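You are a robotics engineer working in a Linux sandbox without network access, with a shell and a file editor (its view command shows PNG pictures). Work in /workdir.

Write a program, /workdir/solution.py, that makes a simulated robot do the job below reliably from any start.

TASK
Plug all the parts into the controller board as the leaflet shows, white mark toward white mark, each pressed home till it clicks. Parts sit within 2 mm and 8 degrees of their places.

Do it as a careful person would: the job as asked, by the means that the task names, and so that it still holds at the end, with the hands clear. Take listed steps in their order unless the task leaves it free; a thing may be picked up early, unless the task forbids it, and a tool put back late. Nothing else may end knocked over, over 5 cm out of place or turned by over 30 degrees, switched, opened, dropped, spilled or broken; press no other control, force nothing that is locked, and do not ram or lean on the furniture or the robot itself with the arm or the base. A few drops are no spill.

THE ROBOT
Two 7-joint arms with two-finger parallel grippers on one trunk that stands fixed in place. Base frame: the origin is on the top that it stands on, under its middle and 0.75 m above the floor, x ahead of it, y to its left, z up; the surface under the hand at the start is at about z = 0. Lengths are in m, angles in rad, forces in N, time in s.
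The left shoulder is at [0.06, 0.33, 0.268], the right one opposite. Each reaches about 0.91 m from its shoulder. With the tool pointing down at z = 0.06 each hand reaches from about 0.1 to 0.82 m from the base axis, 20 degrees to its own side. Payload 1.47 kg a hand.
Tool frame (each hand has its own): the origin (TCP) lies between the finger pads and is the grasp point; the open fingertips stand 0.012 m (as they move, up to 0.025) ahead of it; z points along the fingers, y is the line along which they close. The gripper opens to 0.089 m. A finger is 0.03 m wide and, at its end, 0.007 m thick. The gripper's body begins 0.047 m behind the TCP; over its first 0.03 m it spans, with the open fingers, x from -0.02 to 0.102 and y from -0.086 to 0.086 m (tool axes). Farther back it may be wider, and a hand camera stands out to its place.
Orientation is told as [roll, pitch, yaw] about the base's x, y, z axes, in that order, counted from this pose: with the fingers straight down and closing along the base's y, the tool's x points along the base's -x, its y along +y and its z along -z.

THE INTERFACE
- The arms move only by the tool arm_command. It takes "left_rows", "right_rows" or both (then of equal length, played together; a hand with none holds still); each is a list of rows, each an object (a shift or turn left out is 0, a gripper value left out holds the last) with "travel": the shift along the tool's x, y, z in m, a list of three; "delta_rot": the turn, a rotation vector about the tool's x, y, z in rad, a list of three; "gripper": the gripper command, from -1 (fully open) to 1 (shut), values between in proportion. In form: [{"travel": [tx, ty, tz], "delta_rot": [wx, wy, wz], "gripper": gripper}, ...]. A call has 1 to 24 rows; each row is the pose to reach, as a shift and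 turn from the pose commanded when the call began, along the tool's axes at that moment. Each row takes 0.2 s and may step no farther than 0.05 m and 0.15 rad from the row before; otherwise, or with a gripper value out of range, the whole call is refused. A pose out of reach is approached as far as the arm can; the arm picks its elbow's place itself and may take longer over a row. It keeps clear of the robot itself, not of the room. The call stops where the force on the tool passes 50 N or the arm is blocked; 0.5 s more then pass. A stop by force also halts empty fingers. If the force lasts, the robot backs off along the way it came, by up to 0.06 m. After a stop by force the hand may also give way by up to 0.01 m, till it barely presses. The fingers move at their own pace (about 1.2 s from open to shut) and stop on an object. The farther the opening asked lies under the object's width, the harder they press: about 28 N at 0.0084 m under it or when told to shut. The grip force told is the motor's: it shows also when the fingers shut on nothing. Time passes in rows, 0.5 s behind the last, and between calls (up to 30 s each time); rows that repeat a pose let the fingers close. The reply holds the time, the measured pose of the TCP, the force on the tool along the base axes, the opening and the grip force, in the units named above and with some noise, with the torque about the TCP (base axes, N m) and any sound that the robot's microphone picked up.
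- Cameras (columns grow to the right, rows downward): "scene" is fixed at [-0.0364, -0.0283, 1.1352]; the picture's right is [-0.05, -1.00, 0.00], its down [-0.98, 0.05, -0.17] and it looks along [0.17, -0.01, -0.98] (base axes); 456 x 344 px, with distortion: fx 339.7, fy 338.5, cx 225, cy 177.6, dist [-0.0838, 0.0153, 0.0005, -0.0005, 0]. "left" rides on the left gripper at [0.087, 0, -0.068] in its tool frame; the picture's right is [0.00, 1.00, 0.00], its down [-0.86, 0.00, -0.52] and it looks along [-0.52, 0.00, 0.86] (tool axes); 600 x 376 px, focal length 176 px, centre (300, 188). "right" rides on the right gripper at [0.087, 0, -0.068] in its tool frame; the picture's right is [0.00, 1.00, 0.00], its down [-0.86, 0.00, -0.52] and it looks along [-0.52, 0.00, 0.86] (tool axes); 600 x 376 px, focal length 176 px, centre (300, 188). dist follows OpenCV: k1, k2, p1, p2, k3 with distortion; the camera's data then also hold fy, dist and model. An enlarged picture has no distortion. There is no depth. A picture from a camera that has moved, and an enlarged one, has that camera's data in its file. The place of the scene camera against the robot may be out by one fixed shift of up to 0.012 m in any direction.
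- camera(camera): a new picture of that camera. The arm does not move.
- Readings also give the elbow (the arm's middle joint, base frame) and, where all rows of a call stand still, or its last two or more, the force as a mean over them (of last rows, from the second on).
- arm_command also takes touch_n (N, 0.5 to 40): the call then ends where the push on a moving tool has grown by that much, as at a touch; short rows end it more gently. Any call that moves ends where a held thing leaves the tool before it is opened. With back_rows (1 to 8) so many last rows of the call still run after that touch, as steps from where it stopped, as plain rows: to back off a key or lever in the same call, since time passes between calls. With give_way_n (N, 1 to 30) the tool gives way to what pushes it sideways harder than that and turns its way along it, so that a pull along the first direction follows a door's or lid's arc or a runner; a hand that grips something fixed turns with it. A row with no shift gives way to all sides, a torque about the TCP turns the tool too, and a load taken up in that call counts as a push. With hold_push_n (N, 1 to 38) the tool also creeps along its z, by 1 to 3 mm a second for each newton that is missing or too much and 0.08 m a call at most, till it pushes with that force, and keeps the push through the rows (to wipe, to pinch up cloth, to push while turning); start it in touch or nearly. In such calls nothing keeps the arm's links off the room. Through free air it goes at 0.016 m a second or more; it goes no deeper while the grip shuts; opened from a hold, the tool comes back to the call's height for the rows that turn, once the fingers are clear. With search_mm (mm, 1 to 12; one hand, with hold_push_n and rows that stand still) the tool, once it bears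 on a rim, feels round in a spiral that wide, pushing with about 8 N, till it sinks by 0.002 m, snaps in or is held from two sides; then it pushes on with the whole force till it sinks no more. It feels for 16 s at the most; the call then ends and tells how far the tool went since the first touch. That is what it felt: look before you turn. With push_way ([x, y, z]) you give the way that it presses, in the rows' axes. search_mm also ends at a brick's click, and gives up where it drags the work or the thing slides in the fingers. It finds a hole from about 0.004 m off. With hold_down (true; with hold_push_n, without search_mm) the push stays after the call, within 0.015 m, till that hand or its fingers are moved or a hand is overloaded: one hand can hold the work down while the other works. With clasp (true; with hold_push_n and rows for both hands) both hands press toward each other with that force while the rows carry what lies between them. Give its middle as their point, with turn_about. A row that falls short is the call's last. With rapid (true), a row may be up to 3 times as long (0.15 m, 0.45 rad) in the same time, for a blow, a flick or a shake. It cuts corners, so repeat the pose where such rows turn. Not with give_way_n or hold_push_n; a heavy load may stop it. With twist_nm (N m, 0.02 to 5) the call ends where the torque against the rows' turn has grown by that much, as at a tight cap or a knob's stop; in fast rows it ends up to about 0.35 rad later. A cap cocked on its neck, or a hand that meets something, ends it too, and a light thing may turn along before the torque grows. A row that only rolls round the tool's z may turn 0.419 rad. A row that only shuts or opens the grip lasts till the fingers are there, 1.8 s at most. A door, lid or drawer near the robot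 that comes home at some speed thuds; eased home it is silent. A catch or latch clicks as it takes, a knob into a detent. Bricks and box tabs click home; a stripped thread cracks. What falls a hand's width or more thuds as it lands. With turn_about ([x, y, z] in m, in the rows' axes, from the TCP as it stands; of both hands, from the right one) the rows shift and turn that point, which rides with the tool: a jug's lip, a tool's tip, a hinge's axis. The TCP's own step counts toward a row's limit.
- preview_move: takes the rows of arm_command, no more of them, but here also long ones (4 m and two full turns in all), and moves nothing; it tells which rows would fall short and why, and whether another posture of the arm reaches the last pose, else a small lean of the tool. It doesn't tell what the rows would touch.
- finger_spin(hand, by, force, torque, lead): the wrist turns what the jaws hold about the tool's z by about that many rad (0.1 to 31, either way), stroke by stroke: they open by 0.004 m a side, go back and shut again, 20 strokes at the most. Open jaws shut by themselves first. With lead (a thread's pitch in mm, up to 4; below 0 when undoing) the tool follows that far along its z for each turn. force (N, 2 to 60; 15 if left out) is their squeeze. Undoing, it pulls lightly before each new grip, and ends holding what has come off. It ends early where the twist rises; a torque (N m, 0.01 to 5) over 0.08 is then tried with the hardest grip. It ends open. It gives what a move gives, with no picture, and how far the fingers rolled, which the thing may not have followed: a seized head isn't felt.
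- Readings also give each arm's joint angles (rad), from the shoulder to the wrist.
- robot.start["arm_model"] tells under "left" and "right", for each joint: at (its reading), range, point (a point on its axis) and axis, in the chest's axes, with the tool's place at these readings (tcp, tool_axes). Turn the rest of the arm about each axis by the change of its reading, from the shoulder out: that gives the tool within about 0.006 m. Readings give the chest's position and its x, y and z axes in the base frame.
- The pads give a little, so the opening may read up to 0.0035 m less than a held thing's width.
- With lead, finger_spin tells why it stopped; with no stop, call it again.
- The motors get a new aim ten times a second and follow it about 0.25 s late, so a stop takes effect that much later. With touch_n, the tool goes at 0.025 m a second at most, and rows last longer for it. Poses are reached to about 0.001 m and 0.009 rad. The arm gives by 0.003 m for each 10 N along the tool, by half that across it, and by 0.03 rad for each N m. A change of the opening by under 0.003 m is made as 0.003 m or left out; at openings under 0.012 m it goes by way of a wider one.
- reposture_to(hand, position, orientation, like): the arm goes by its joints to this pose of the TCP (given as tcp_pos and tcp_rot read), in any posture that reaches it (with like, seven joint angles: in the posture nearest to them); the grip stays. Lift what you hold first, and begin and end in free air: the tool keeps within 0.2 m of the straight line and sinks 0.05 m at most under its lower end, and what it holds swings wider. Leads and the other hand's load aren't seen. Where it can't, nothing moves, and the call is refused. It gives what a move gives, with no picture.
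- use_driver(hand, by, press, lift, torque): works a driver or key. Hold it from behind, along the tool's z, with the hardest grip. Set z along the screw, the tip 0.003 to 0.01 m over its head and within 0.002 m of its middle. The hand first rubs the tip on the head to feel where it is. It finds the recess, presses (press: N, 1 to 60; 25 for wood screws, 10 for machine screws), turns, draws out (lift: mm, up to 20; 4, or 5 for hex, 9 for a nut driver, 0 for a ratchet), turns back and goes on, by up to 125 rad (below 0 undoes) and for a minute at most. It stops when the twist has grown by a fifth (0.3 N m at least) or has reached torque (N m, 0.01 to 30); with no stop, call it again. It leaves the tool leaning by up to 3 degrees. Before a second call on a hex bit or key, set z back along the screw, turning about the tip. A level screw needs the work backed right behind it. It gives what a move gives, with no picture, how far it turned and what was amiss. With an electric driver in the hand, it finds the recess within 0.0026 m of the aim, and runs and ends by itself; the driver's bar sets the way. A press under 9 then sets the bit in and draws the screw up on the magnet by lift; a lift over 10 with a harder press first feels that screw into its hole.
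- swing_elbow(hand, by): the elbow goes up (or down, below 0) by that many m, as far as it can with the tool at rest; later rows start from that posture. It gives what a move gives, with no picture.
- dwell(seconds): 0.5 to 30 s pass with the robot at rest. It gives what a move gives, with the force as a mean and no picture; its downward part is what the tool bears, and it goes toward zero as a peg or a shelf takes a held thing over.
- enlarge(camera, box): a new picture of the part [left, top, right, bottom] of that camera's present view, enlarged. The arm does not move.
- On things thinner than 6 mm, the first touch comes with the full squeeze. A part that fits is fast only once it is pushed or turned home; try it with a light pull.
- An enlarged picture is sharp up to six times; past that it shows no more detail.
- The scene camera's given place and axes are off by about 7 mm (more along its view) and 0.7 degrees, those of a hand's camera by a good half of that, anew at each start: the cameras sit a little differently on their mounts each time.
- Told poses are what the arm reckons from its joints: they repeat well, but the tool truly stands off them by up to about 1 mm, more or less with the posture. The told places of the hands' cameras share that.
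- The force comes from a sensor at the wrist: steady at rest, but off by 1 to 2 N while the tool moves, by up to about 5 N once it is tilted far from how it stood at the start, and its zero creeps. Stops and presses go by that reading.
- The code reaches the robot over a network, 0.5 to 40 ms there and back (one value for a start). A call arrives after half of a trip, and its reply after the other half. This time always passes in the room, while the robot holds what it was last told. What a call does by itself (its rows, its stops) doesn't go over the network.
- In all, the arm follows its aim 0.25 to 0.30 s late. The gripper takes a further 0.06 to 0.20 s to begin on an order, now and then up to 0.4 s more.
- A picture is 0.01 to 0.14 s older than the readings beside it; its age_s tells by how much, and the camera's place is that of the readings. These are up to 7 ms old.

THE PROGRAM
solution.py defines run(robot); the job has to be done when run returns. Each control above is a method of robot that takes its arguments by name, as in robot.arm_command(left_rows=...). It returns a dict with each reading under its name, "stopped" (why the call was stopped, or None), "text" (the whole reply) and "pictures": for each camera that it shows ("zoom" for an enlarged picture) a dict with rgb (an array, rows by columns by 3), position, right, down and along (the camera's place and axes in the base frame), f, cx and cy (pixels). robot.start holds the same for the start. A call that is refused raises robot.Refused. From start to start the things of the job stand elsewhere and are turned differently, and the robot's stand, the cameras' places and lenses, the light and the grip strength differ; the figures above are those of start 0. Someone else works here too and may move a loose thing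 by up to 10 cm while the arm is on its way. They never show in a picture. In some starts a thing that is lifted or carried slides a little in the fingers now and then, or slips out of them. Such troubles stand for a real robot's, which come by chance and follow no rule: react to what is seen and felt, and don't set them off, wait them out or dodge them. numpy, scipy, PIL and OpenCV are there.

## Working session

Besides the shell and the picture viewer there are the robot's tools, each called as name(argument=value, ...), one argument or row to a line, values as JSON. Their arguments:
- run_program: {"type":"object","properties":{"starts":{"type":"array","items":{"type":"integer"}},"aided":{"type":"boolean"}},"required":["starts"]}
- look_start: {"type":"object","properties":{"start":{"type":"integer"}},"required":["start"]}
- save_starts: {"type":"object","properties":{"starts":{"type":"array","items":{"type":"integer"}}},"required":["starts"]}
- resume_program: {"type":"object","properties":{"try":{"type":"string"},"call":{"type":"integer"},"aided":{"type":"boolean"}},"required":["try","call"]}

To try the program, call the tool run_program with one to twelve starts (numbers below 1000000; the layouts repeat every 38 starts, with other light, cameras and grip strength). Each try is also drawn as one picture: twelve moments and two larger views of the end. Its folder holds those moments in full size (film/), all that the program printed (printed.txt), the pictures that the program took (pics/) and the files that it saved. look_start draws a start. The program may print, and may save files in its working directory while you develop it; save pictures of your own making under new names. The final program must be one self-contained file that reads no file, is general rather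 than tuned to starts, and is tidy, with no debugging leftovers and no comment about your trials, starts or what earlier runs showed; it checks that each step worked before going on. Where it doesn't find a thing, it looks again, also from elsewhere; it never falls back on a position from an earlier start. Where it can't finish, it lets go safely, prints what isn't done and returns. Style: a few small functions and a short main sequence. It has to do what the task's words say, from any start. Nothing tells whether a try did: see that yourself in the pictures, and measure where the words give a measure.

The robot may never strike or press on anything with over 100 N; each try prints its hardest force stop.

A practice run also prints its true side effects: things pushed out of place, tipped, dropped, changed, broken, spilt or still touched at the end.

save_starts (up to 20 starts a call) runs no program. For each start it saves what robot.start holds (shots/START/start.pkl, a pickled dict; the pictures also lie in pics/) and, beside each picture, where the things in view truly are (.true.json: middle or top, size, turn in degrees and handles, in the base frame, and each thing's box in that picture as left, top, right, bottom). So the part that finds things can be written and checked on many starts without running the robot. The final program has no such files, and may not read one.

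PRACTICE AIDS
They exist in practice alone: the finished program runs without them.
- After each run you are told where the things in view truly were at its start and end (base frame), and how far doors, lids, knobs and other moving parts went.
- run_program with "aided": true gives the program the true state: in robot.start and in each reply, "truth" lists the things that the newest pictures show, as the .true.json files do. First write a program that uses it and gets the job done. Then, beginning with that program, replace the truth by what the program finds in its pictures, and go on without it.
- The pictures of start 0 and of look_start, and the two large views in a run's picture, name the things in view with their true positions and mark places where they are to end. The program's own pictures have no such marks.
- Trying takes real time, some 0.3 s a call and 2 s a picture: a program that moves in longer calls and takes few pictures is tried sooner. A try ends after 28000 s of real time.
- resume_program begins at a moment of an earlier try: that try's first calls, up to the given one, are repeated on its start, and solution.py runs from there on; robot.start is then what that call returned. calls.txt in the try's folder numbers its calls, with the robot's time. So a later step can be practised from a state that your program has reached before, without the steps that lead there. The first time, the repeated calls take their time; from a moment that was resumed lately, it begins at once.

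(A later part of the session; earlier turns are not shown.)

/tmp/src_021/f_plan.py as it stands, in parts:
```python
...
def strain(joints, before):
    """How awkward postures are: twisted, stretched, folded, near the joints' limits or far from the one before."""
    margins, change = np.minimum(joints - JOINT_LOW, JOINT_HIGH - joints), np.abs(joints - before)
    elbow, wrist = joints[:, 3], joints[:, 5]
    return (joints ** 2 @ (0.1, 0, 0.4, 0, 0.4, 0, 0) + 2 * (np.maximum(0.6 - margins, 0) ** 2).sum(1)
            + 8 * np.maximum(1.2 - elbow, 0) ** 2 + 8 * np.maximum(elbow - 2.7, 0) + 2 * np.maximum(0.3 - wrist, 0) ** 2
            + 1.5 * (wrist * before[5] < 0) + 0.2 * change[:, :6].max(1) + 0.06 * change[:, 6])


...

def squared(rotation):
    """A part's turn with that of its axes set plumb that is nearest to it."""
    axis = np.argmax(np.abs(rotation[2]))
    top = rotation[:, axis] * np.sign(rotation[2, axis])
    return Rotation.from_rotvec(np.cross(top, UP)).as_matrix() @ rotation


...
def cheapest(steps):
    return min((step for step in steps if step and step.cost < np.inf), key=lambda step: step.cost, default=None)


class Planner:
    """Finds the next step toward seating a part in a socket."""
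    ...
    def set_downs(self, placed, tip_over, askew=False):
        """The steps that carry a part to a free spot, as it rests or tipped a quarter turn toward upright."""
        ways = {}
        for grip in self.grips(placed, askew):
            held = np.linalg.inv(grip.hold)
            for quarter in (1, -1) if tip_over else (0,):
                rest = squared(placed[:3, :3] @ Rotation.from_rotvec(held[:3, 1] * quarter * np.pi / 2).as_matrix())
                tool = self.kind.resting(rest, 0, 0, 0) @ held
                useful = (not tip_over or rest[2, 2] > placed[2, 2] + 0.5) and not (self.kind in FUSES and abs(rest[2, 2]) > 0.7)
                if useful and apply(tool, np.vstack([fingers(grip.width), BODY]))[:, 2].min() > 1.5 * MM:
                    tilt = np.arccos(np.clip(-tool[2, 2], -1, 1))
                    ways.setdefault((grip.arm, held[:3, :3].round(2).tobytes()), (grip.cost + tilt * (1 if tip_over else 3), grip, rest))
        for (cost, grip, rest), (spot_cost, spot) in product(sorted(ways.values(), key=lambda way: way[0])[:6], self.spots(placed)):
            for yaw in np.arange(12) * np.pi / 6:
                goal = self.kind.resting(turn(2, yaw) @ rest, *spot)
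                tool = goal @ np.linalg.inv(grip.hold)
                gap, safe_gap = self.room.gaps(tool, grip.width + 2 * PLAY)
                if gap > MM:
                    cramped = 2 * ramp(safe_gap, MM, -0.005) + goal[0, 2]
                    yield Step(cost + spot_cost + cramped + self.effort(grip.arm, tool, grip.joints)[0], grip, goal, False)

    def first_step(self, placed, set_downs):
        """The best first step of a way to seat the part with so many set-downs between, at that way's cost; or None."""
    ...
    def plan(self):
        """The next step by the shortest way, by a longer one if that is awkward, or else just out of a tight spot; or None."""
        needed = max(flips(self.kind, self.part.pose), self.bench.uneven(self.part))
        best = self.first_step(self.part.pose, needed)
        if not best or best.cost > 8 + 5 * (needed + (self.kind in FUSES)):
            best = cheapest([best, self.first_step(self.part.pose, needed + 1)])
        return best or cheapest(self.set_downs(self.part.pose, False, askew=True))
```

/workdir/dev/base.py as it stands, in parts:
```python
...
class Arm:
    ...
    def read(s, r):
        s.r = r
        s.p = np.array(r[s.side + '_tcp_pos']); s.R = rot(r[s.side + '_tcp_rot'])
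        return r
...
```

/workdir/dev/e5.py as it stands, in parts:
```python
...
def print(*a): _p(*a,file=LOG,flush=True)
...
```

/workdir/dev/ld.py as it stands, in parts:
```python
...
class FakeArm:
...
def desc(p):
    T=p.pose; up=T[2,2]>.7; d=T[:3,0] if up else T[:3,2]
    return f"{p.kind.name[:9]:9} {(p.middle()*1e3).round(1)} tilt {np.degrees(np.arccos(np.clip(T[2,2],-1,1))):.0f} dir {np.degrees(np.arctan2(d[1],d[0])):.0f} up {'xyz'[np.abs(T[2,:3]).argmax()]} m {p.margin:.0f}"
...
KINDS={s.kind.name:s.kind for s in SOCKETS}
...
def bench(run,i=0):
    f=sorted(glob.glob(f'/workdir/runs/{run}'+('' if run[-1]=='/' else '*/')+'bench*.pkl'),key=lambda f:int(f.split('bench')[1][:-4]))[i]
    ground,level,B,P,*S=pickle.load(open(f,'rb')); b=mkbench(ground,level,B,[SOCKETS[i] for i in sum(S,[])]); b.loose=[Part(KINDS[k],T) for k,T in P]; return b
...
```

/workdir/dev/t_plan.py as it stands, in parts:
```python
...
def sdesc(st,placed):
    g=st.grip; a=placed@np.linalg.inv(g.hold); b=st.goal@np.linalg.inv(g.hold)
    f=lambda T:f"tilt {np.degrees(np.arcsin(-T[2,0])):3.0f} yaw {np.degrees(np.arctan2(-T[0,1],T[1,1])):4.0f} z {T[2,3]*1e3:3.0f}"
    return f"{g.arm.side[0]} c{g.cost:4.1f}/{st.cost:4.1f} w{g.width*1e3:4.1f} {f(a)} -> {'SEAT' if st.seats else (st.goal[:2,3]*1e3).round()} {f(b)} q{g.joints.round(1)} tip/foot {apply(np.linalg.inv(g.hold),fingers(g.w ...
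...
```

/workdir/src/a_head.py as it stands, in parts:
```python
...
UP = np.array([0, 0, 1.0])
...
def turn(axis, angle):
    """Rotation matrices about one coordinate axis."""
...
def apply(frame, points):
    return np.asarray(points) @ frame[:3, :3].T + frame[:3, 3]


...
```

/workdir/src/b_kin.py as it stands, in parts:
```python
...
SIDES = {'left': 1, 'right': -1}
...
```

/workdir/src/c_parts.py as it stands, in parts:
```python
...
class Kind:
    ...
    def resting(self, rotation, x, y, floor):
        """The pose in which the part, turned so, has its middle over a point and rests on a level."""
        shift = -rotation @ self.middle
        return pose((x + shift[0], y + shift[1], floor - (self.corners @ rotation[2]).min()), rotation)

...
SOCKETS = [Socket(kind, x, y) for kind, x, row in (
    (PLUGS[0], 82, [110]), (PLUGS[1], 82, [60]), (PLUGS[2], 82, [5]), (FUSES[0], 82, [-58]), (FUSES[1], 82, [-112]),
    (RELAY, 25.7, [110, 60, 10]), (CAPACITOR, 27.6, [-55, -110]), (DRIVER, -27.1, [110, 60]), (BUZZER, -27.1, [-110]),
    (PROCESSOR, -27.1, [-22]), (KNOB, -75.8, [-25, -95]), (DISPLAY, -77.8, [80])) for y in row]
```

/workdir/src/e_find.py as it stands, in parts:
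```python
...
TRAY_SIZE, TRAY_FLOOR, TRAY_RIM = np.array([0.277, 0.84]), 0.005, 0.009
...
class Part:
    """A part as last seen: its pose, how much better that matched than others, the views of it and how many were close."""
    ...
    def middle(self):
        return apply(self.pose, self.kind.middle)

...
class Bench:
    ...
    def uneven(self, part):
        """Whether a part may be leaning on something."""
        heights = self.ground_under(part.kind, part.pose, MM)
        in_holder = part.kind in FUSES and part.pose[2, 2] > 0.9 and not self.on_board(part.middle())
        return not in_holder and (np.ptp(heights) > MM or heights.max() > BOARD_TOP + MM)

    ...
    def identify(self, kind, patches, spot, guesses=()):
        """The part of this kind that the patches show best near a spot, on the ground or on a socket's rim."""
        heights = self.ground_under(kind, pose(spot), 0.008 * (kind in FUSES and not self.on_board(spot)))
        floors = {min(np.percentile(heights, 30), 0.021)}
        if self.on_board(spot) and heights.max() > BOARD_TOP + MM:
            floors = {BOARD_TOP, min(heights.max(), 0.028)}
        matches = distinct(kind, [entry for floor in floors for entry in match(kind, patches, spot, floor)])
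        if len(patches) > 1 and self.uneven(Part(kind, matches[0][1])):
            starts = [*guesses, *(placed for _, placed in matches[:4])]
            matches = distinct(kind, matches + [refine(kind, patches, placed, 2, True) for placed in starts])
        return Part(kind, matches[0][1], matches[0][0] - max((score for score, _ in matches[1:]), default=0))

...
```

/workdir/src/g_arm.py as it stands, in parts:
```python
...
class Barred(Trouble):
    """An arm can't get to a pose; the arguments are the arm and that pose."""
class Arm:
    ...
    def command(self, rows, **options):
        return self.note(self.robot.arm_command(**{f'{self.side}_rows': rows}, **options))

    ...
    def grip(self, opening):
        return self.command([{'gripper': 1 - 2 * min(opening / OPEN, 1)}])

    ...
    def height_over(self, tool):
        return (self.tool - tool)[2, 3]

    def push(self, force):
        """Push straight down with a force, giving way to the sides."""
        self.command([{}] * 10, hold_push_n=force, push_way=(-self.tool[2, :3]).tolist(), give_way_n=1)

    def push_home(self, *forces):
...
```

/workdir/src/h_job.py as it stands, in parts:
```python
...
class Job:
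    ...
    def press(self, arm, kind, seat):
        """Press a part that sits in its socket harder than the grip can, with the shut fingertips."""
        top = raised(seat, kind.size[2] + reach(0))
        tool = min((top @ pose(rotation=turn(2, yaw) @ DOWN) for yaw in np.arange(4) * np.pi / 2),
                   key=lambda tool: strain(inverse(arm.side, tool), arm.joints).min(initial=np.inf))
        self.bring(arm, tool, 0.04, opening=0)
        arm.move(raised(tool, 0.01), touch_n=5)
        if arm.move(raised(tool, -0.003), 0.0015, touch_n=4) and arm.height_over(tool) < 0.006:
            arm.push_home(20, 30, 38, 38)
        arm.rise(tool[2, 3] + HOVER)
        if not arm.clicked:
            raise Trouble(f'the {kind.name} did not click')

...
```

```bash
cd /workdir && grep -h "hold_push" runs/02[1-5]*/log.txt | grep -o "stopped[^|;]*" | sed 's/[0-9]\+/N/g; s/left\|right/X/g' | sort | uniq -c; grep -l "passed its limit" runs/02[1-5]*/log.txt; grep -h "passed its limit" runs/02[2-5]*/log.txt | cut -c1-210
python - <<'E'
import re
def sub(f,a,b):
    s=open(f).read(); assert s.count(a)==1,(f,a,s.count(a)); open(f,'w').write(s.replace(a,b))
sub('src/f_plan.py','''    elbow, wrist = joints[:, 3], joints[:, 5]
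    return (joints ** 2 @ (0.1, 0, 0.4, 0, 0.4, 0, 0) + 2 * (np.maximum(0.6 - margins, 0) ** 2).sum(1)
''','''    swing, lean, twist, elbow, _, wrist, _ = joints.T
    return (joints ** 2 @ (0.1, 0, 0.4, 0, 0.4, 0, 0) + 2 * (np.maximum(0.6 - margins, 0) ** 2).sum(1)
            + 2.5 * np.maximum(-np.cos(swing) * np.sin(lean), 0) * np.abs(twist)
''')
sub('src/f_plan.py','''def squared(rotation):
    """A part's turn with that of its axes set plumb that is nearest to it."""''','''def squared(rotation, share=1):
    """A part's turn with that of its axes set plumb that is nearest to it, or a share of the way there."""''')
sub('src/f_plan.py','Rotation.from_rotvec(np.cross(top, UP))','Rotation.from_rotvec(share * np.cross(top, UP))')
sub('src/f_plan.py','''            for quarter in (1, -1) if tip_over else (0,):
                rest = squared(placed[:3, :3] @ Rotation.from_rotvec(held[:3, 1] * quarter * np.pi / 2).as_matrix())
''','''            for quarter, share in product((1, -1), (1, 0.4)) if tip_over else [(0, 1)]:
                rest = squared(placed[:3, :3] @ Rotation.from_rotvec(held[:3, 1] * quarter * np.pi / 2).as_matrix(), share)
''')
sub('src/f_plan.py','''                    tilt = np.arccos(np.clip(-tool[2, 2], -1, 1))
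                    ways.setdefault((grip.arm, held[:3, :3].round(2).tobytes()), (grip.cost + tilt * (1 if tip_over else 3), grip, rest))
''','''                    cost = grip.cost + np.arccos(np.clip(-tool[2, 2], -1, 1)) * (1 if tip_over else 3) + (share < 1)
                    ways.setdefault((grip.arm, held[:3, :3].round(2).tobytes()), (cost, grip, rest))
''')
sub('src/f_plan.py','''        return best or cheapest(self.set_downs(self.part.pose, False, askew=True))''','''        return best or cheapest(self.set_downs(self.part.pose, False, askew=True)) or self.first_step(self.part.pose, 0)''')
sub('src/e_find.py','''        if len(patches) > 1 and self.uneven(Part(kind, matches[0][1])):''','''        if self.uneven(Part(kind, matches[0][1])):''')
sub('src/g_arm.py','''        self.command([{}] * 10, hold_push_n=force, push_way=(-self.tool[2, :3]).tolist(), give_way_n=1)
''','''        stopped = self.command([{}] * 10, hold_push_n=force, push_way=(-self.tool[2, :3]).tolist(), give_way_n=1)
        if stopped and not self.clicked:
            raise Barred(self, self.tool)
''')
sub('src/h_job.py','arm.height_over(tool) < 0.006:','arm.height_over(tool) < 0.0055:')
E
cat dev/t_plan.py | head -20
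```

```text
      4 stopped in row N (X hand): the arm was blocked (arm near the robot's body)
      8 stopped in row N (X hand): the arm was blocked (forearm on the robot's body)
      6 stopped in row N (X hand): the force on the tool passed its limit at N N (the readings are from after the stop)
runs/022_start30/log.txt
runs/022_start7/log.txt
runs/025_start50/log.txt
1959.5   #968 arm l [301.5 116.1  61.4] F [ 0.4 -0.3 -0.7] w 15.2 {'touch_n': 5}  stopped in row 3 (left hand): the force on the tool passed its limit at 50 N (the readings are from after the stop); the command
1753.5   #921 arm r [ 301.  -292.6   55.5] F [-0.5 -0.4 -0.2] w 24.8 {'hold_push_n': 14}  stopped in row 4 (right hand): the force on the tool passed its limit at 62 N (the readings are from after the stop); th
 524.5   #327 arm l [388.5 160.7  47. ] F [0.1 0.  0.9] w 28.9 {'hold_push_n': 27}  stopped in row 7 (left hand): the force on the tool passed its limit at 52 N (the readings are from after the stop); the comma
 526.3   #328 arm l [386.6 161.   47.3] F [-2.   0.9  4.7] w 28.9 {'hold_push_n': 11}  stopped in row 7 (left hand): the force on the tool passed its limit at 62 N (the readings are from after the stop); the co
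exec(open('dev/ld.py').read())
def sdesc(st,placed):
    g=st.grip; a=placed@np.linalg.inv(g.hold); b=st.goal@np.linalg.inv(g.hold)
    f=lambda T:f"tilt {np.degrees(np.arcsin(-T[2,0])):3.0f} yaw {np.degrees(np.arctan2(-T[0,1],T[1,1])):4.0f} z {T[2,3]*1e3:3.0f}"
    return f"{g.arm.side[0]} c{g.cost:4.1f}/{st.cost:4.1f} w{g.width*1e3:4.1f} {f(a)} -> {'SEAT' if st.seats else (st.goal[:2,3]*1e3).round()} {f(b)} q{g.joints.round(1)} tip/foot {apply(np.linalg.inv(g.hold),fingers(g.width))[:,2].min()*1e3:.1f}"
if __name__=='__main__':
  for n in map(int,sys.argv[1:]):
    ground,level,B,P=pickle.load(open(f'/tmp/bench{n}.pkl','rb')); b=Bench(ground,level,B,[]); b.loose=[Part(list(NAMES.values())[k],T) for k,T in P]
    A=[FakeArm(s) for s in SIDES]
    for a in A: a.board=B
    print('START',n,B[:2,3])
    for so in SOCKETS:
        p=min((p for p in b.loose if p.kind is so.kind),key=lambda p:flips(p.kind,p.pose))
        for _ in range(5):
            t=time.time(); st=Planner(b,A,p,so,[]).plan()
            print(f"{p.kind.name[:8]:8} {(p.middle()[:2]*1e3).round()} {time.time()-t:.1f}s",st and sdesc(st,p.pose),flush=True)
            if st is None or st.seats: break
            p.pose=st.goal
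        b.loose.remove(p); b.seated.append(so)
```

```bash
cd /workdir && cat > dev/t_loop.py <<'E'
exec(open('dev/ld.py').read())
exec(open('dev/t_plan.py').read().split("\n",1)[1].split("if __name__")[0])
def settle(kind,T):
    rests=[np.eye(3),turn(1,np.pi)]+[kind.settle(turn(2,s)) for s in np.arange(24 if kind.round else 4)*2*np.pi/(24 if kind.round else 4)]
    up=max((r[2] for r in rests),key=lambda u:u@T[2,:3]); top=T[:3,:3]@up; ax=np.cross(top,UP); n=np.linalg.norm(ax)
    R=Rotation.from_rotvec(ax/max(n,1e-9)*np.arcsin(min(n,1))).as_matrix()@T[:3,:3]; m=apply(T,kind.middle)
    return kind.resting(R,m[0],m[1],apply(T,kind.corners)[:,2].min())
rng=np.random.default_rng(int(sys.argv[2]))
b=bench(sys.argv[1]); A=[FakeArm(s) for s in SIDES]; L=list(b.loose)
for name in sys.argv[3:]:
    kind=next(k for n,k in KINDS.items() if n.startswith(name)); so=next(s for s in SOCKETS if s.kind is kind)
    b.seated=SOCKETS[:SOCKETS.index(so)]; rest_=[p for p in L if p.kind not in [s.kind for s in b.seated]]; p=next(p for p in rest_ if p.kind is kind); b.loose=rest_; m=p.middle(); T0=p.pose
    for rest in kind.rests[1:]:
        p.pose=kind.resting(turn(2,rng.uniform(0,6.28))@rest,m[0],m[1],TRAY_FLOOR); print(name,'----')
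        for _ in range(6):
            t=time.time(); st=Planner(b,A,p,so,[]).plan()
            print(f"  {desc(p)[10:-4]} {time.time()-t:.1f}s",st and sdesc(st,p.pose)[:85],flush=True)
            if st is None or st.seats: break
            p.pose=settle(kind,st.goal)
    p.pose=T0
E
(timeout 500 python dev/t_loop.py 025_start42/ 0 motor relay proc disp > /tmp/l1.txt 2>&1 &  timeout 500 python dev/t_loop.py 025_start42/ 0 2-way 4-way yellow cap buzz knob > /tmp/l2.txt 2>&1; wait); cat /tmp/l1.txt /tmp/l2.txt | cut -c1-170
```

```text
motor ----
  [295.6 503.   15.1] tilt 113 dir 49 up x 2.5s l c 3.8/12.1 w17.0 tilt -68 yaw   49 z  34 -> [352. 432.] tilt  31 yaw -131 z  36 q[-
  [350.  430.   16.3] tilt 0 dir 49 up z 0.3s l c 1.3/ 3.0 w15.0 tilt -20 yaw   49 z  45 -> SEAT tilt -20 yaw    0 z  61 q[-0.6  0.
motor ----
  [295.6 503.   13.4] tilt 94 dir -83 up y 3.0s l c 3.7/11.1 w16.0 tilt -56 yaw  -83 z  33 -> [300. 420.] tilt  38 yaw -173 z  39 q[-
  [300.  420.   16.3] tilt 0 dir 97 up z 0.3s l c 1.0/ 2.7 w16.0 tilt  20 yaw -173 z  45 -> SEAT tilt  20 yaw   90 z  61 q[ 0.2 -0.
motor ----
  [295.6 503.   16.2] tilt 98 dir -165 up x 11.8s l c 0.6/17.4 w17.0 tilt  22 yaw -165 z  40 -> [368. 432.] tilt  30 yaw  135 z  39 q[-
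  [360.  440.   16.2] tilt 98 dir 135 up x 12.3s l c 5.1/13.6 w17.0 tilt -60 yaw  135 z  33 -> [340. 330.] tilt  38 yaw -165 z  36 q[-
  [340.  330.   16.3] tilt 0 dir -165 up z 0.4s l c 2.0/ 3.8 w17.0 tilt  -0 yaw -165 z  37 -> SEAT tilt   0 yaw    0 z  53 q[-0.  -0.
motor ----
  [295.6 503.   13.4] tilt 94 dir -174 up y 14.7s l c 1.1/15.1 w22.6 tilt  15 yaw  -84 z  36 -> [377. 581.] tilt  15 yaw -144 z  31 q[-
  [370.  590.    8.4] tilt 94 dir 126 up y 2.4s l c 2.1/ 9.7 w16.0 tilt -57 yaw  126 z  28 -> [350. 430.] tilt  38 yaw -144 z  39 q[-
  [350.  430.   16.3] tilt 0 dir -54 up z 0.3s l c 1.0/ 2.9 w15.0 tilt -20 yaw  -54 z  45 -> SEAT tilt -20 yaw    0 z  61 q[-0.1 -0.
motor ----
  [295.6 503.   16.3] tilt 180 dir -67 up z 40.5s l c 3.3/18.5 w17.0 tilt -52 yaw  113 z  38 -> [359. 433.] tilt  38 yaw  143 z  36 q[-
  [350.  440.   15.1] tilt 113 dir 143 up x 2.3s l c 5.5/12.7 w17.0 tilt -60 yaw  143 z  33 -> [343. 341.] tilt  39 yaw -157 z  37 q[-
  [340.  340.   16.3] tilt 0 dir 23 up z 0.4s l c 1.2/ 2.9 w16.0 tilt  20 yaw  113 z  45 -> SEAT tilt  20 yaw   90 z  61 q[ 0.1 -0.
relay ----
  [455.6 297.6  19. ] tilt 90 dir 148 up x 3.1s l c 2.2/ 9.2 w22.0 tilt  30 yaw  -32 z  36 -> [360. 440.] tilt -60 yaw   58 z  34 q[ 
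  [360.  440.   21.7] tilt 0 dir 58 up z 0.4s l c 1.1/ 1.4 w22.0 tilt  -0 yaw   58 z  34 -> SEAT tilt  -0 yaw    0 z  50 q[-0.1 -0.
relay ----
  [455.6 297.6  16. ] tilt 90 dir 38 up y 6.7s l c 0.5/12.1 w33.5 tilt  -0 yaw  128 z  35 -> [527. 582.] tilt  -0 yaw  -82 z  30 q[-
  [510. 580.  11.] tilt 90 dir -172 up y 3.3s l c 1.7/ 8.3 w28.0 tilt  30 yaw    8 z  31 -> [380. 450.] tilt -60 yaw   68 z  34 q[-
  [380.  450.   21.7] tilt 0 dir 158 up z 0.4s l c 0.7/ 1.0 w22.0 tilt   0 yaw  158 z  34 -> SEAT tilt  -0 yaw    0 z  50 q[-0.4 -0.
relay ----
  [455.6 297.6  19. ] tilt 90 dir 82 up x 2.5s l c 1.0/ 7.8 w22.0 tilt  37 yaw  -98 z  40 -> [360. 440.] tilt -53 yaw   82 z  34 q[-
  [360.  440.   21.7] tilt 0 dir -98 up z 0.4s l c 1.0/ 1.4 w22.0 tilt  -0 yaw  -98 z  34 -> SEAT tilt   0 yaw    0 z  50 q[-0.2 -0.
relay ----
  [455.6 297.6  16. ] tilt 90 dir 16 up y 6.7s l c 0.5/12.1 w33.5 tilt  -0 yaw  106 z  35 -> [526. 576.] tilt   0 yaw -104 z  30 q[ 
  [510. 580.  11.] tilt 90 dir 166 up y 3.5s l c 1.3/ 8.1 w28.0 tilt  30 yaw  -14 z  31 -> [380. 450.] tilt -60 yaw   76 z  34 q[-
  [380.  450.   21.7] tilt 0 dir -14 up z 0.4s l c 0.8/ 1.3 w28.0 tilt  -0 yaw -104 z  34 -> SEAT tilt   0 yaw  -90 z  50 q[ 0.6  0.
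relay ----
  [455.6 297.6  21.8] tilt 180 dir -24 up z 5.8s l c 3.8/16.4 w28.0 tilt -52 yaw -114 z  47 -> [437. 592.] tilt  38 yaw -174 z  31 q[ 
  [420. 590.  11.] tilt 90 dir -174 up y 3.3s l c 1.8/ 8.3 w28.0 tilt  30 yaw    6 z  31 -> [380. 450.] tilt -60 yaw   66 z  34 q[-
  [380.  450.   21.7] tilt 0 dir 156 up z 0.4s l c 0.5/ 1.0 w28.0 tilt  -0 yaw -114 z  34 -> SEAT tilt  -0 yaw   90 z  50 q[-0.2  0.
proc ----
  [110.4 -23.4  18. ] tilt 80 dir 114 up x 7.0s r c 1.4/15.3 w14.0 tilt  15 yaw -156 z  36 -> [ 377. -201.] tilt  15 yaw  -96 z  36 q
  [ 370. -200.   18.] tilt 80 dir 174 up x 7.5s r c 0.4/12.6 w14.0 tilt   0 yaw  -96 z  35 -> [ 363. -197.] tilt   0 yaw -156 z  35 q
  [ 360. -190.   18.] tilt 80 dir 114 up x 9.1s r c 0.8/12.9 w14.0 tilt   0 yaw -156 z  35 -> [ 363. -197.] tilt  -0 yaw -156 z  35 q
  [ 360. -190.   18.] tilt 80 dir 114 up x 9.1s r c 0.8/12.9 w14.0 tilt   0 yaw -156 z  35 -> [ 363. -197.] tilt  -0 yaw -156 z  35 q
  [ 360. -190.   18.] tilt 80 dir 114 up x 8.6s r c 0.8/12.9 w14.0 tilt   0 yaw -156 z  35 -> [ 363. -197.] tilt   0 yaw -156 z  35 q
  [ 360. -190.   18.] tilt 80 dir 114 up x 9.2s r c 0.8/12.9 w14.0 tilt   0 yaw -156 z  35 -> [ 363. -197.] tilt   0 yaw -156 z  35 q
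proc ----
  [110.4 -23.4  30.6] tilt 115 dir -179 up y 10.0s l c 3.7/21.0 w27.0 tilt  12 yaw -179 z  63 -> [344. 336.] tilt  36 yaw -119 z  61 q[ 
  [340.  330.   30.6] tilt 115 dir -119 up y 2.3s r c 4.5/12.3 w27.0 tilt  40 yaw   61 z  49 -> [ 142. -150.] tilt -60 yaw    1 z  29 q
  [ 140.  -150.     7.3] tilt 0 dir 91 up z 0.3s l c 0.6/ 0.8 w53.0 tilt  -0 yaw   91 z  29 -> SEAT tilt   0 yaw    0 z  50 q[ 1.1  0.
proc ----
  [110.4 -23.4  18. ] tilt 80 dir 129 up x 16.4s l c 0.9/ 0.9 w53.0 tilt  15 yaw  129 z  32 -> [ 147. -149.] tilt   6 yaw -171 z  30 q
  [ 140. -150.   13.] tilt 80 dir -171 up x 17.9s l c 0.6/ 0.5 w53.0 tilt  15 yaw -171 z  27 -> [ 147. -149.] tilt   6 yaw -171 z  27 q
  [ 140. -150.   13.] tilt 80 dir -171 up x 18.6s l c 0.6/ 0.5 w53.0 tilt  15 yaw -171 z  27 -> [ 147. -149.] tilt   6 yaw -171 z  27 q
  [ 140. -150.   13.] tilt 80 dir -171 up x 17.9s l c 0.6/ 0.5 w53.0 tilt  15 yaw -171 z  27 -> [ 147. -149.] tilt   6 yaw -171 z  27 q
  [ 140. -150.   13.] tilt 80 dir -171 up x 18.5s l c 0.6/ 0.5 w53.0 tilt  15 yaw -171 z  27 -> [ 147. -149.] tilt   6 yaw -171 z  27 q
  [ 140. -150.   13.] tilt 80 dir -171 up x 18.5s l c 0.6/ 0.5 w53.0 tilt  15 yaw -171 z  27 -> [ 147. -149.] tilt   6 yaw -171 z  27 q
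proc ----
  [110.4 -23.4  30.8] tilt 66 dir -168 up y 16.3s r c 0.9/ 1.0 w27.0 tilt  31 yaw -168 z  36 -> [ 377. -198.] tilt   7 yaw -168 z  42 q
  [ 370.  -200.    30.8] tilt 66 dir -168 up y 2.9s l c 1.4/ 8.3 w27.0 tilt  27 yaw   12 z  40 -> [ 268. -109.] tilt -53 yaw  -18 z  39 q
  [ 270.  -110.    12.2] tilt 0 dir -108 up z 0.4s l c 0.5/ 0.7 w27.0 tilt   0 yaw  -18 z  36 -> SEAT tilt   0 yaw   90 z  52 q[ 0.8  0.
proc ----
  [110.4 -23.4  12.2] tilt 180 dir -97 up z 25.5s l c 3.0/19.8 w24.0 tilt -60 yaw   -7 z  39 -> [344. 336.] tilt  30 yaw -127 z  41 q[ 
  [340.  330.   30.8] tilt 66 dir -127 up y 2.8s r c 1.8/ 9.2 w27.0 tilt -35 yaw -127 z  39 -> [ 359. -228.] tilt  45 yaw  113 z  39 q
  [ 360.  -230.    12.2] tilt 0 dir -157 up z 0.4s r c 1.1/ 1.0 w53.0 tilt   0 yaw -157 z  34 -> SEAT tilt   0 yaw    0 z  50 q[ 0.5 -0.
disp ----
  [169.  171.1  20.2] tilt 76 dir -117 up x 1.8s r c 1.0/ 9.2 w57.5 tilt  16 yaw   63 z  34 -> [ 280. -150.] tilt -60 yaw  -27 z  31 q
  [ 280.  -150.    13.8] tilt 0 dir -27 up z 0.4s r c 0.9/ 2.5 w57.5 tilt -20 yaw  -27 z  34 -> SEAT tilt -20 yaw    0 z  50 q[ 0.4 -0.
disp ----
  [169.  171.1  33.2] tilt 66 dir 131 up y 7.5s r c 0.9/13.7 w17.7 tilt  -0 yaw -139 z  40 -> [ 378. -203.] tilt   0 yaw -109 z  41 q
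  [ 370.  -200.    33.2] tilt 66 dir 161 up y 3.6s l c 1.7/ 8.7 w31.0 tilt -27 yaw  161 z  41 -> [ 270. -110.] tilt  39 yaw  161 z  38 q
  [ 270.  -110.    13.8] tilt 0 dir 71 up z 0.4s r c 1.7/ 2.0 w57.5 tilt   0 yaw   71 z  33 -> SEAT tilt   0 yaw    0 z  49 q[ 0.7 -0.
disp ----
  [169.  171.1  20.2] tilt 76 dir 15 up x 2.2s r c 1.0/ 8.4 w57.5 tilt -38 yaw   15 z  34 -> [ 280. -150.] tilt  38 yaw -165 z  33 q
  [ 280.  -150.    13.8] tilt 0 dir -165 up z 0.4s r c 0.6/ 2.4 w57.5 tilt  20 yaw -165 z  34 -> SEAT tilt  20 yaw    0 z  50 q[0.  0.  
disp ----
  [169.  171.1  33.2] tilt 66 dir -72 up y 3.0s l c 1.1/ 8.9 w31.0 tilt  35 yaw  108 z  41 -> [340. 330.] tilt -31 yaw   48 z  40 q[ 
  [340.  330.   13.8] tilt 0 dir -42 up z 0.4s l c 1.1/ 3.1 w57.5 tilt -20 yaw  -42 z  34 -> SEAT tilt -20 yaw    0 z  50 q[-0.5 -0.
disp ----
  [169.  171.1  13.9] tilt 180 dir 152 up z 6.2s r c 3.5/17.4 w31.0 tilt  37 yaw -118 z  38 -> [ 289. -150.] tilt -53 yaw    2 z  37 q
  [ 280.  -150.    33.2] tilt 66 dir -178 up y 3.3s l c 1.5/ 9.0 w31.0 tilt  35 yaw    2 z  41 -> [ 280. -150.] tilt -31 yaw  -28 z  40 q
  [ 280.  -150.    13.8] tilt 0 dir 62 up z 0.4s l c 0.8/ 2.6 w57.5 tilt -20 yaw   62 z  34 -> SEAT tilt -20 yaw    0 z  50 q[ 0.6  0.
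2-way ----
  [295.8 359.7  12.5] tilt 90 dir 49 up x 2.7s l c 1.4/ 8.4 w16.0 tilt -52 yaw   49 z  34 -> [330. 400.] tilt  38 yaw -161 z  37 q[-
  [330.  400.   16.8] tilt 0 dir 19 up z 0.3s l c 2.3/ 2.4 w15.0 tilt  -0 yaw  -71 z  37 -> SEAT tilt  -0 yaw  -90 z  53 q[-0.3 -0.
2-way ----
  [295.8 359.7  13. ] tilt 90 dir -83 up y 2.5s l c 3.0/11.2 w15.0 tilt  30 yaw   97 z  36 -> [310. 390.] tilt -60 yaw   67 z  32 q[ 
  [310.  390.   16.8] tilt 0 dir 157 up z 0.3s l c 1.1/ 2.8 w15.0 tilt  20 yaw -113 z  38 -> SEAT tilt  20 yaw   90 z  54 q[-0.2 -0.
2-way ----
  [295.8 359.7  12.5] tilt 90 dir -165 up x 8.1s l c 0.5/15.1 w16.0 tilt  30 yaw -165 z  36 -> [388. 468.] tilt  30 yaw -135 z  36 q[-
  [380.  460.   12.5] tilt 90 dir -135 up x 2.8s r c 3.3/ 9.6 w16.0 tilt -52 yaw -135 z  34 -> [ 280. -150.] tilt  38 yaw  165 z  37 q
  [ 280.  -150.    16.8] tilt 0 dir 165 up z 0.4s l c 0.7/ 0.9 w15.0 tilt  -0 yaw   75 z  37 -> SEAT tilt   0 yaw  -90 z  53 q[ 0.9  0.
2-way ----
  [295.8 359.7  13. ] tilt 90 dir -174 up y 5.7s l c 0.5/16.6 w15.0 tilt  30 yaw -174 z  36 -> [390. 467.] tilt  30 yaw -144 z  36 q[-
  [380. 460.  13.] tilt 90 dir -144 up y 2.0s l c 4.6/10.8 w15.0 tilt  30 yaw   36 z  36 -> [380. 450.] tilt -60 yaw   66 z  32 q[-
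  [380.  450.   16.8] tilt 0 dir -24 up z 0.3s l c 0.6/ 0.7 w15.0 tilt  -0 yaw   66 z  37 -> SEAT tilt  -0 yaw   90 z  53 q[-0.4 -0.
2-way ----
  [295.8 359.7  16.8] tilt 180 dir -67 up z 19.3s l c 0.3/24.0 w15.0 tilt  30 yaw -157 z  38 -> [340. 430.] tilt  30 yaw  -97 z  38 q[-
  [340.  430.   16.8] tilt 180 dir -7 up z 15.7s r c 5.3/18.1 w12.0 tilt  37 yaw   83 z  41 -> [ 292. -152.] tilt -53 yaw   -7 z  40 q
  [ 280. -150.   13.] tilt 90 dir 173 up y 3.1s l c 2.0/ 7.9 w15.0 tilt -52 yaw  173 z  34 -> [ 280. -150.] tilt  38 yaw  173 z  37 q
  [ 280.  -150.    16.8] tilt 0 dir 83 up z 0.5s l c 0.6/ 0.8 w16.0 tilt  -0 yaw   83 z  37 -> SEAT tilt  -0 yaw    0 z  53 q[ 0.8  0.
4-way ----
  [ 390.2 -138.1   12.5] tilt 90 dir 148 up x 3.1s r c 2.8/ 9.8 w31.2 tilt  30 yaw  -32 z  36 -> [ 300. -200.] tilt -60 yaw   88 z  32 q
  [ 300.  -200.    16.8] tilt 0 dir 88 up z 0.4s l c 0.9/ 0.8 w31.2 tilt  -0 yaw   88 z  36 -> SEAT tilt  -0 yaw    0 z  52 q[ 0.9  0.
4-way ----
  [ 390.2 -138.1   20.6] tilt 90 dir 38 up y 5.4s l c 0.6/11.7 w23.7 tilt  -0 yaw  128 z  32 -> [ 291. -154.] tilt  -0 yaw -112 z  32 q
  [ 280.  -150.    20.6] tilt 90 dir 158 up y 2.3s l c 1.8/ 7.8 w15.0 tilt  37 yaw  -22 z  36 -> [ 280. -150.] tilt -53 yaw    8 z  35 q
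  [ 280.  -150.    16.8] tilt 0 dir 98 up z 0.4s l c 0.7/ 0.6 w31.2 tilt  -0 yaw   98 z  36 -> SEAT tilt  -0 yaw    0 z  52 q[ 0.9  0.
4-way ----
  [ 390.2 -138.1   12.5] tilt 90 dir 82 up x 2.2s r c 1.6/ 7.1 w31.2 tilt -52 yaw   82 z  34 -> [ 280. -150.] tilt  38 yaw  172 z  36 q
  [ 280.  -150.    16.8] tilt 0 dir 172 up z 0.4s l c 0.7/ 0.7 w31.2 tilt  -0 yaw  172 z  36 -> SEAT tilt   0 yaw    0 z  52 q[ 0.9  0.
4-way ----
  [ 390.2 -138.1   20.6] tilt 90 dir 16 up y 5.1s l c 0.6/12.0 w23.7 tilt  -0 yaw  106 z  32 -> [ 291. -153.] tilt   0 yaw -104 z  32 q
  [ 280.  -150.    20.6] tilt 90 dir 166 up y 2.3s l c 1.6/ 8.1 w15.0 tilt  37 yaw  -14 z  36 -> [ 280. -150.] tilt -53 yaw   16 z  35 q
  [ 280.  -150.    16.8] tilt 0 dir -74 up z 0.4s l c 0.7/ 1.0 w15.0 tilt  -0 yaw -164 z  37 -> SEAT tilt   0 yaw  -90 z  53 q[ 0.9  0.
4-way ----
  [ 390.2 -138.1   16.8] tilt 180 dir -24 up z 5.1s r c 2.0/13.6 w15.0 tilt -52 yaw   66 z  36 -> [ 292. -149.] tilt  38 yaw -174 z  40 q
  [ 280.  -150.    20.6] tilt 90 dir -174 up y 3.1s l c 1.4/ 7.8 w15.0 tilt  37 yaw    6 z  36 -> [ 280. -150.] tilt -53 yaw    6 z  35 q
  [ 280.  -150.    16.8] tilt 0 dir -84 up z 0.4s l c 0.7/ 1.0 w15.0 tilt   0 yaw -174 z  37 -> SEAT tilt   0 yaw  -90 z  53 q[ 0.9  0.
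yellow ----
  [ 440.7 -103.2    9.3] tilt 87 dir 114 up x 0.3s r c 4.3/11.4 w27.5 tilt  34 yaw  -66 z  37 -> SEAT tilt -53 yaw -180 z  43 q[ 0.8  0.
yellow ----
  [ 440.7 -103.2   19.1] tilt 87 dir -179 up y 0.8s l c 4.1/ 6.5 w10.0 tilt -57 yaw -179 z  39 -> SEAT tilt  30 yaw   90 z  59 q[ 1.7  0.
yellow ----
  [ 440.7 -103.2   20.5] tilt 180 dir -51 up z 3.8s l c 1.7/11.8 w 8.0 tilt -52 yaw -141 z  41 -> [ 295. -148.] tilt  38 yaw -171 z  39 q
  [ 280.  -150.    19.1] tilt 87 dir -171 up y 0.8s l c 2.0/ 5.5 w10.0 tilt  42 yaw    9 z  36 -> SEAT tilt -45 yaw  -90 z  60 q[ 1.4  0.
cap ----
  [398.1 -79.4  15.9] tilt 90 dir -168 up x 3.3s l c 2.0/ 7.8 w21.8 tilt  37 yaw   12 z  36 -> [ 280. -150.] tilt -53 yaw   12 z  38 q
  [ 280.  -150.    22.9] tilt 0 dir 12 up z 1.0s l c 0.6/ 0.4 w21.8 tilt  -0 yaw   12 z  34 -> SEAT tilt  -0 yaw    0 z  50 q[ 0.8  0.
cap ----
  [398.1 -79.4  23. ] tilt 180 dir -97 up z 28.2s l c 0.6/32.6 w21.8 tilt   0 yaw -157 z  35 -> [ 280. -150.] tilt   0 yaw  143 z  35 q
  [ 280.  -150.    22.9] tilt 180 dir -157 up z 42.9s l c 0.6/23.6 w21.8 tilt   0 yaw  113 z  35 -> [ 280. -150.] tilt  -0 yaw  173 z  35 q
  [ 280.  -150.    22.9] tilt 180 dir -97 up z 39.5s l c 7.4/19.1 w21.8 tilt  52 yaw   -7 z  49 -> [ 298. -152.] tilt -38 yaw   -7 z  36 q
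  [ 280.  -150.    15.9] tilt 90 dir 173 up y 3.3s l c 1.7/ 7.7 w21.8 tilt  30 yaw   -7 z  36 -> [ 140. -150.] tilt -60 yaw   -7 z  28 q
  [ 140. -150.   18.] tilt 0 dir 83 up z 0.8s l c 0.5/ 0.5 w21.8 tilt  -0 yaw  113 z  29 -> SEAT tilt  -0 yaw   30 z  50 q[ 1.1  0.
buzz ----
  [ 356.8 -276.2   17.4] tilt 90 dir -117 up x 15.9s r c 6.5/13.6 w24.7 tilt -60 yaw -117 z  33 -> [ 350. -200.] tilt  30 yaw -177 z  36 q
  [ 350.  -200.    14.5] tilt 0 dir 3 up z 2.6s r c 2.6/ 2.5 w24.7 tilt  -0 yaw  -27 z  34 -> SEAT tilt  -0 yaw  -30 z  50 q[ 0.1 -0.
buzz ----
  [ 356.8 -276.2   14.5] tilt 180 dir -49 up z 24.4s r c 0.6/ 1.8 w24.7 tilt  15 yaw  131 z  37 -> [ 350. -200.] tilt  15 yaw -169 z  37 q
  [ 350.  -200.    14.5] tilt 180 dir 11 up z 24.4s l c 0.9/ 1.4 w24.7 tilt  -0 yaw  101 z  34 -> [ 270. -110.] tilt   0 yaw  101 z  34 q
  [ 270.  -110.    14.5] tilt 180 dir 11 up z 23.2s l c 0.5/ 0.9 w24.7 tilt  -0 yaw  101 z  34 -> [ 280. -150.] tilt   0 yaw  101 z  34 q
  [ 280.  -150.    14.5] tilt 180 dir 11 up z 23.5s l c 0.6/ 1.0 w24.7 tilt  -0 yaw  101 z  34 -> [ 280. -150.] tilt   0 yaw  101 z  34 q
  [ 280.  -150.    14.5] tilt 180 dir 11 up z 23.2s l c 0.6/ 1.0 w24.7 tilt  -0 yaw  101 z  34 -> [ 280. -150.] tilt   0 yaw  101 z  34 q
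  [ 280.  -150.    14.5] tilt 180 dir 11 up z 22.7s l c 0.6/ 1.0 w24.7 tilt  -0 yaw  101 z  34 -> [ 280. -150.] tilt   0 yaw  101 z  34 q
knob ----
  [406.4 382.9  15.4] tilt 90 dir 15 up x 16.3s l c 0.4/19.5 w18.0 tilt  -0 yaw  105 z  32 -> [309. 588.] tilt  -0 yaw -105 z  27 q[-
  [300.  590.   10.4] tilt 90 dir 165 up x 14.9s l c 5.2/15.4 w20.7 tilt -60 yaw  165 z  28 -> [370. 450.] tilt  30 yaw -165 z  36 q[-
  [370.  450.   14.4] tilt 0 dir 15 up z 0.7s l c 3.1/ 5.4 w20.7 tilt  -0 yaw   45 z  37 -> SEAT tilt  -0 yaw   30 z  58 q[ 0.1  0.
knob ----
  [406.4 382.9  14.4] tilt 180 dir 108 up z 21.8s l c 0.4/ 1.3 w20.7 tilt  -0 yaw  108 z  35 -> [370. 430.] tilt  -0 yaw  138 z  35 q[-
  [370.  430.   14.4] tilt 180 dir 138 up z 23.1s l c 0.8/ 1.5 w20.7 tilt  -0 yaw  -42 z  35 -> [360. 430.] tilt   0 yaw  -42 z  35 q[ 
  [360.  430.   14.4] tilt 180 dir 138 up z 23.0s l c 0.9/ 1.7 w20.7 tilt  -0 yaw   48 z  35 -> [360. 430.] tilt  -0 yaw   48 z  35 q[-
```

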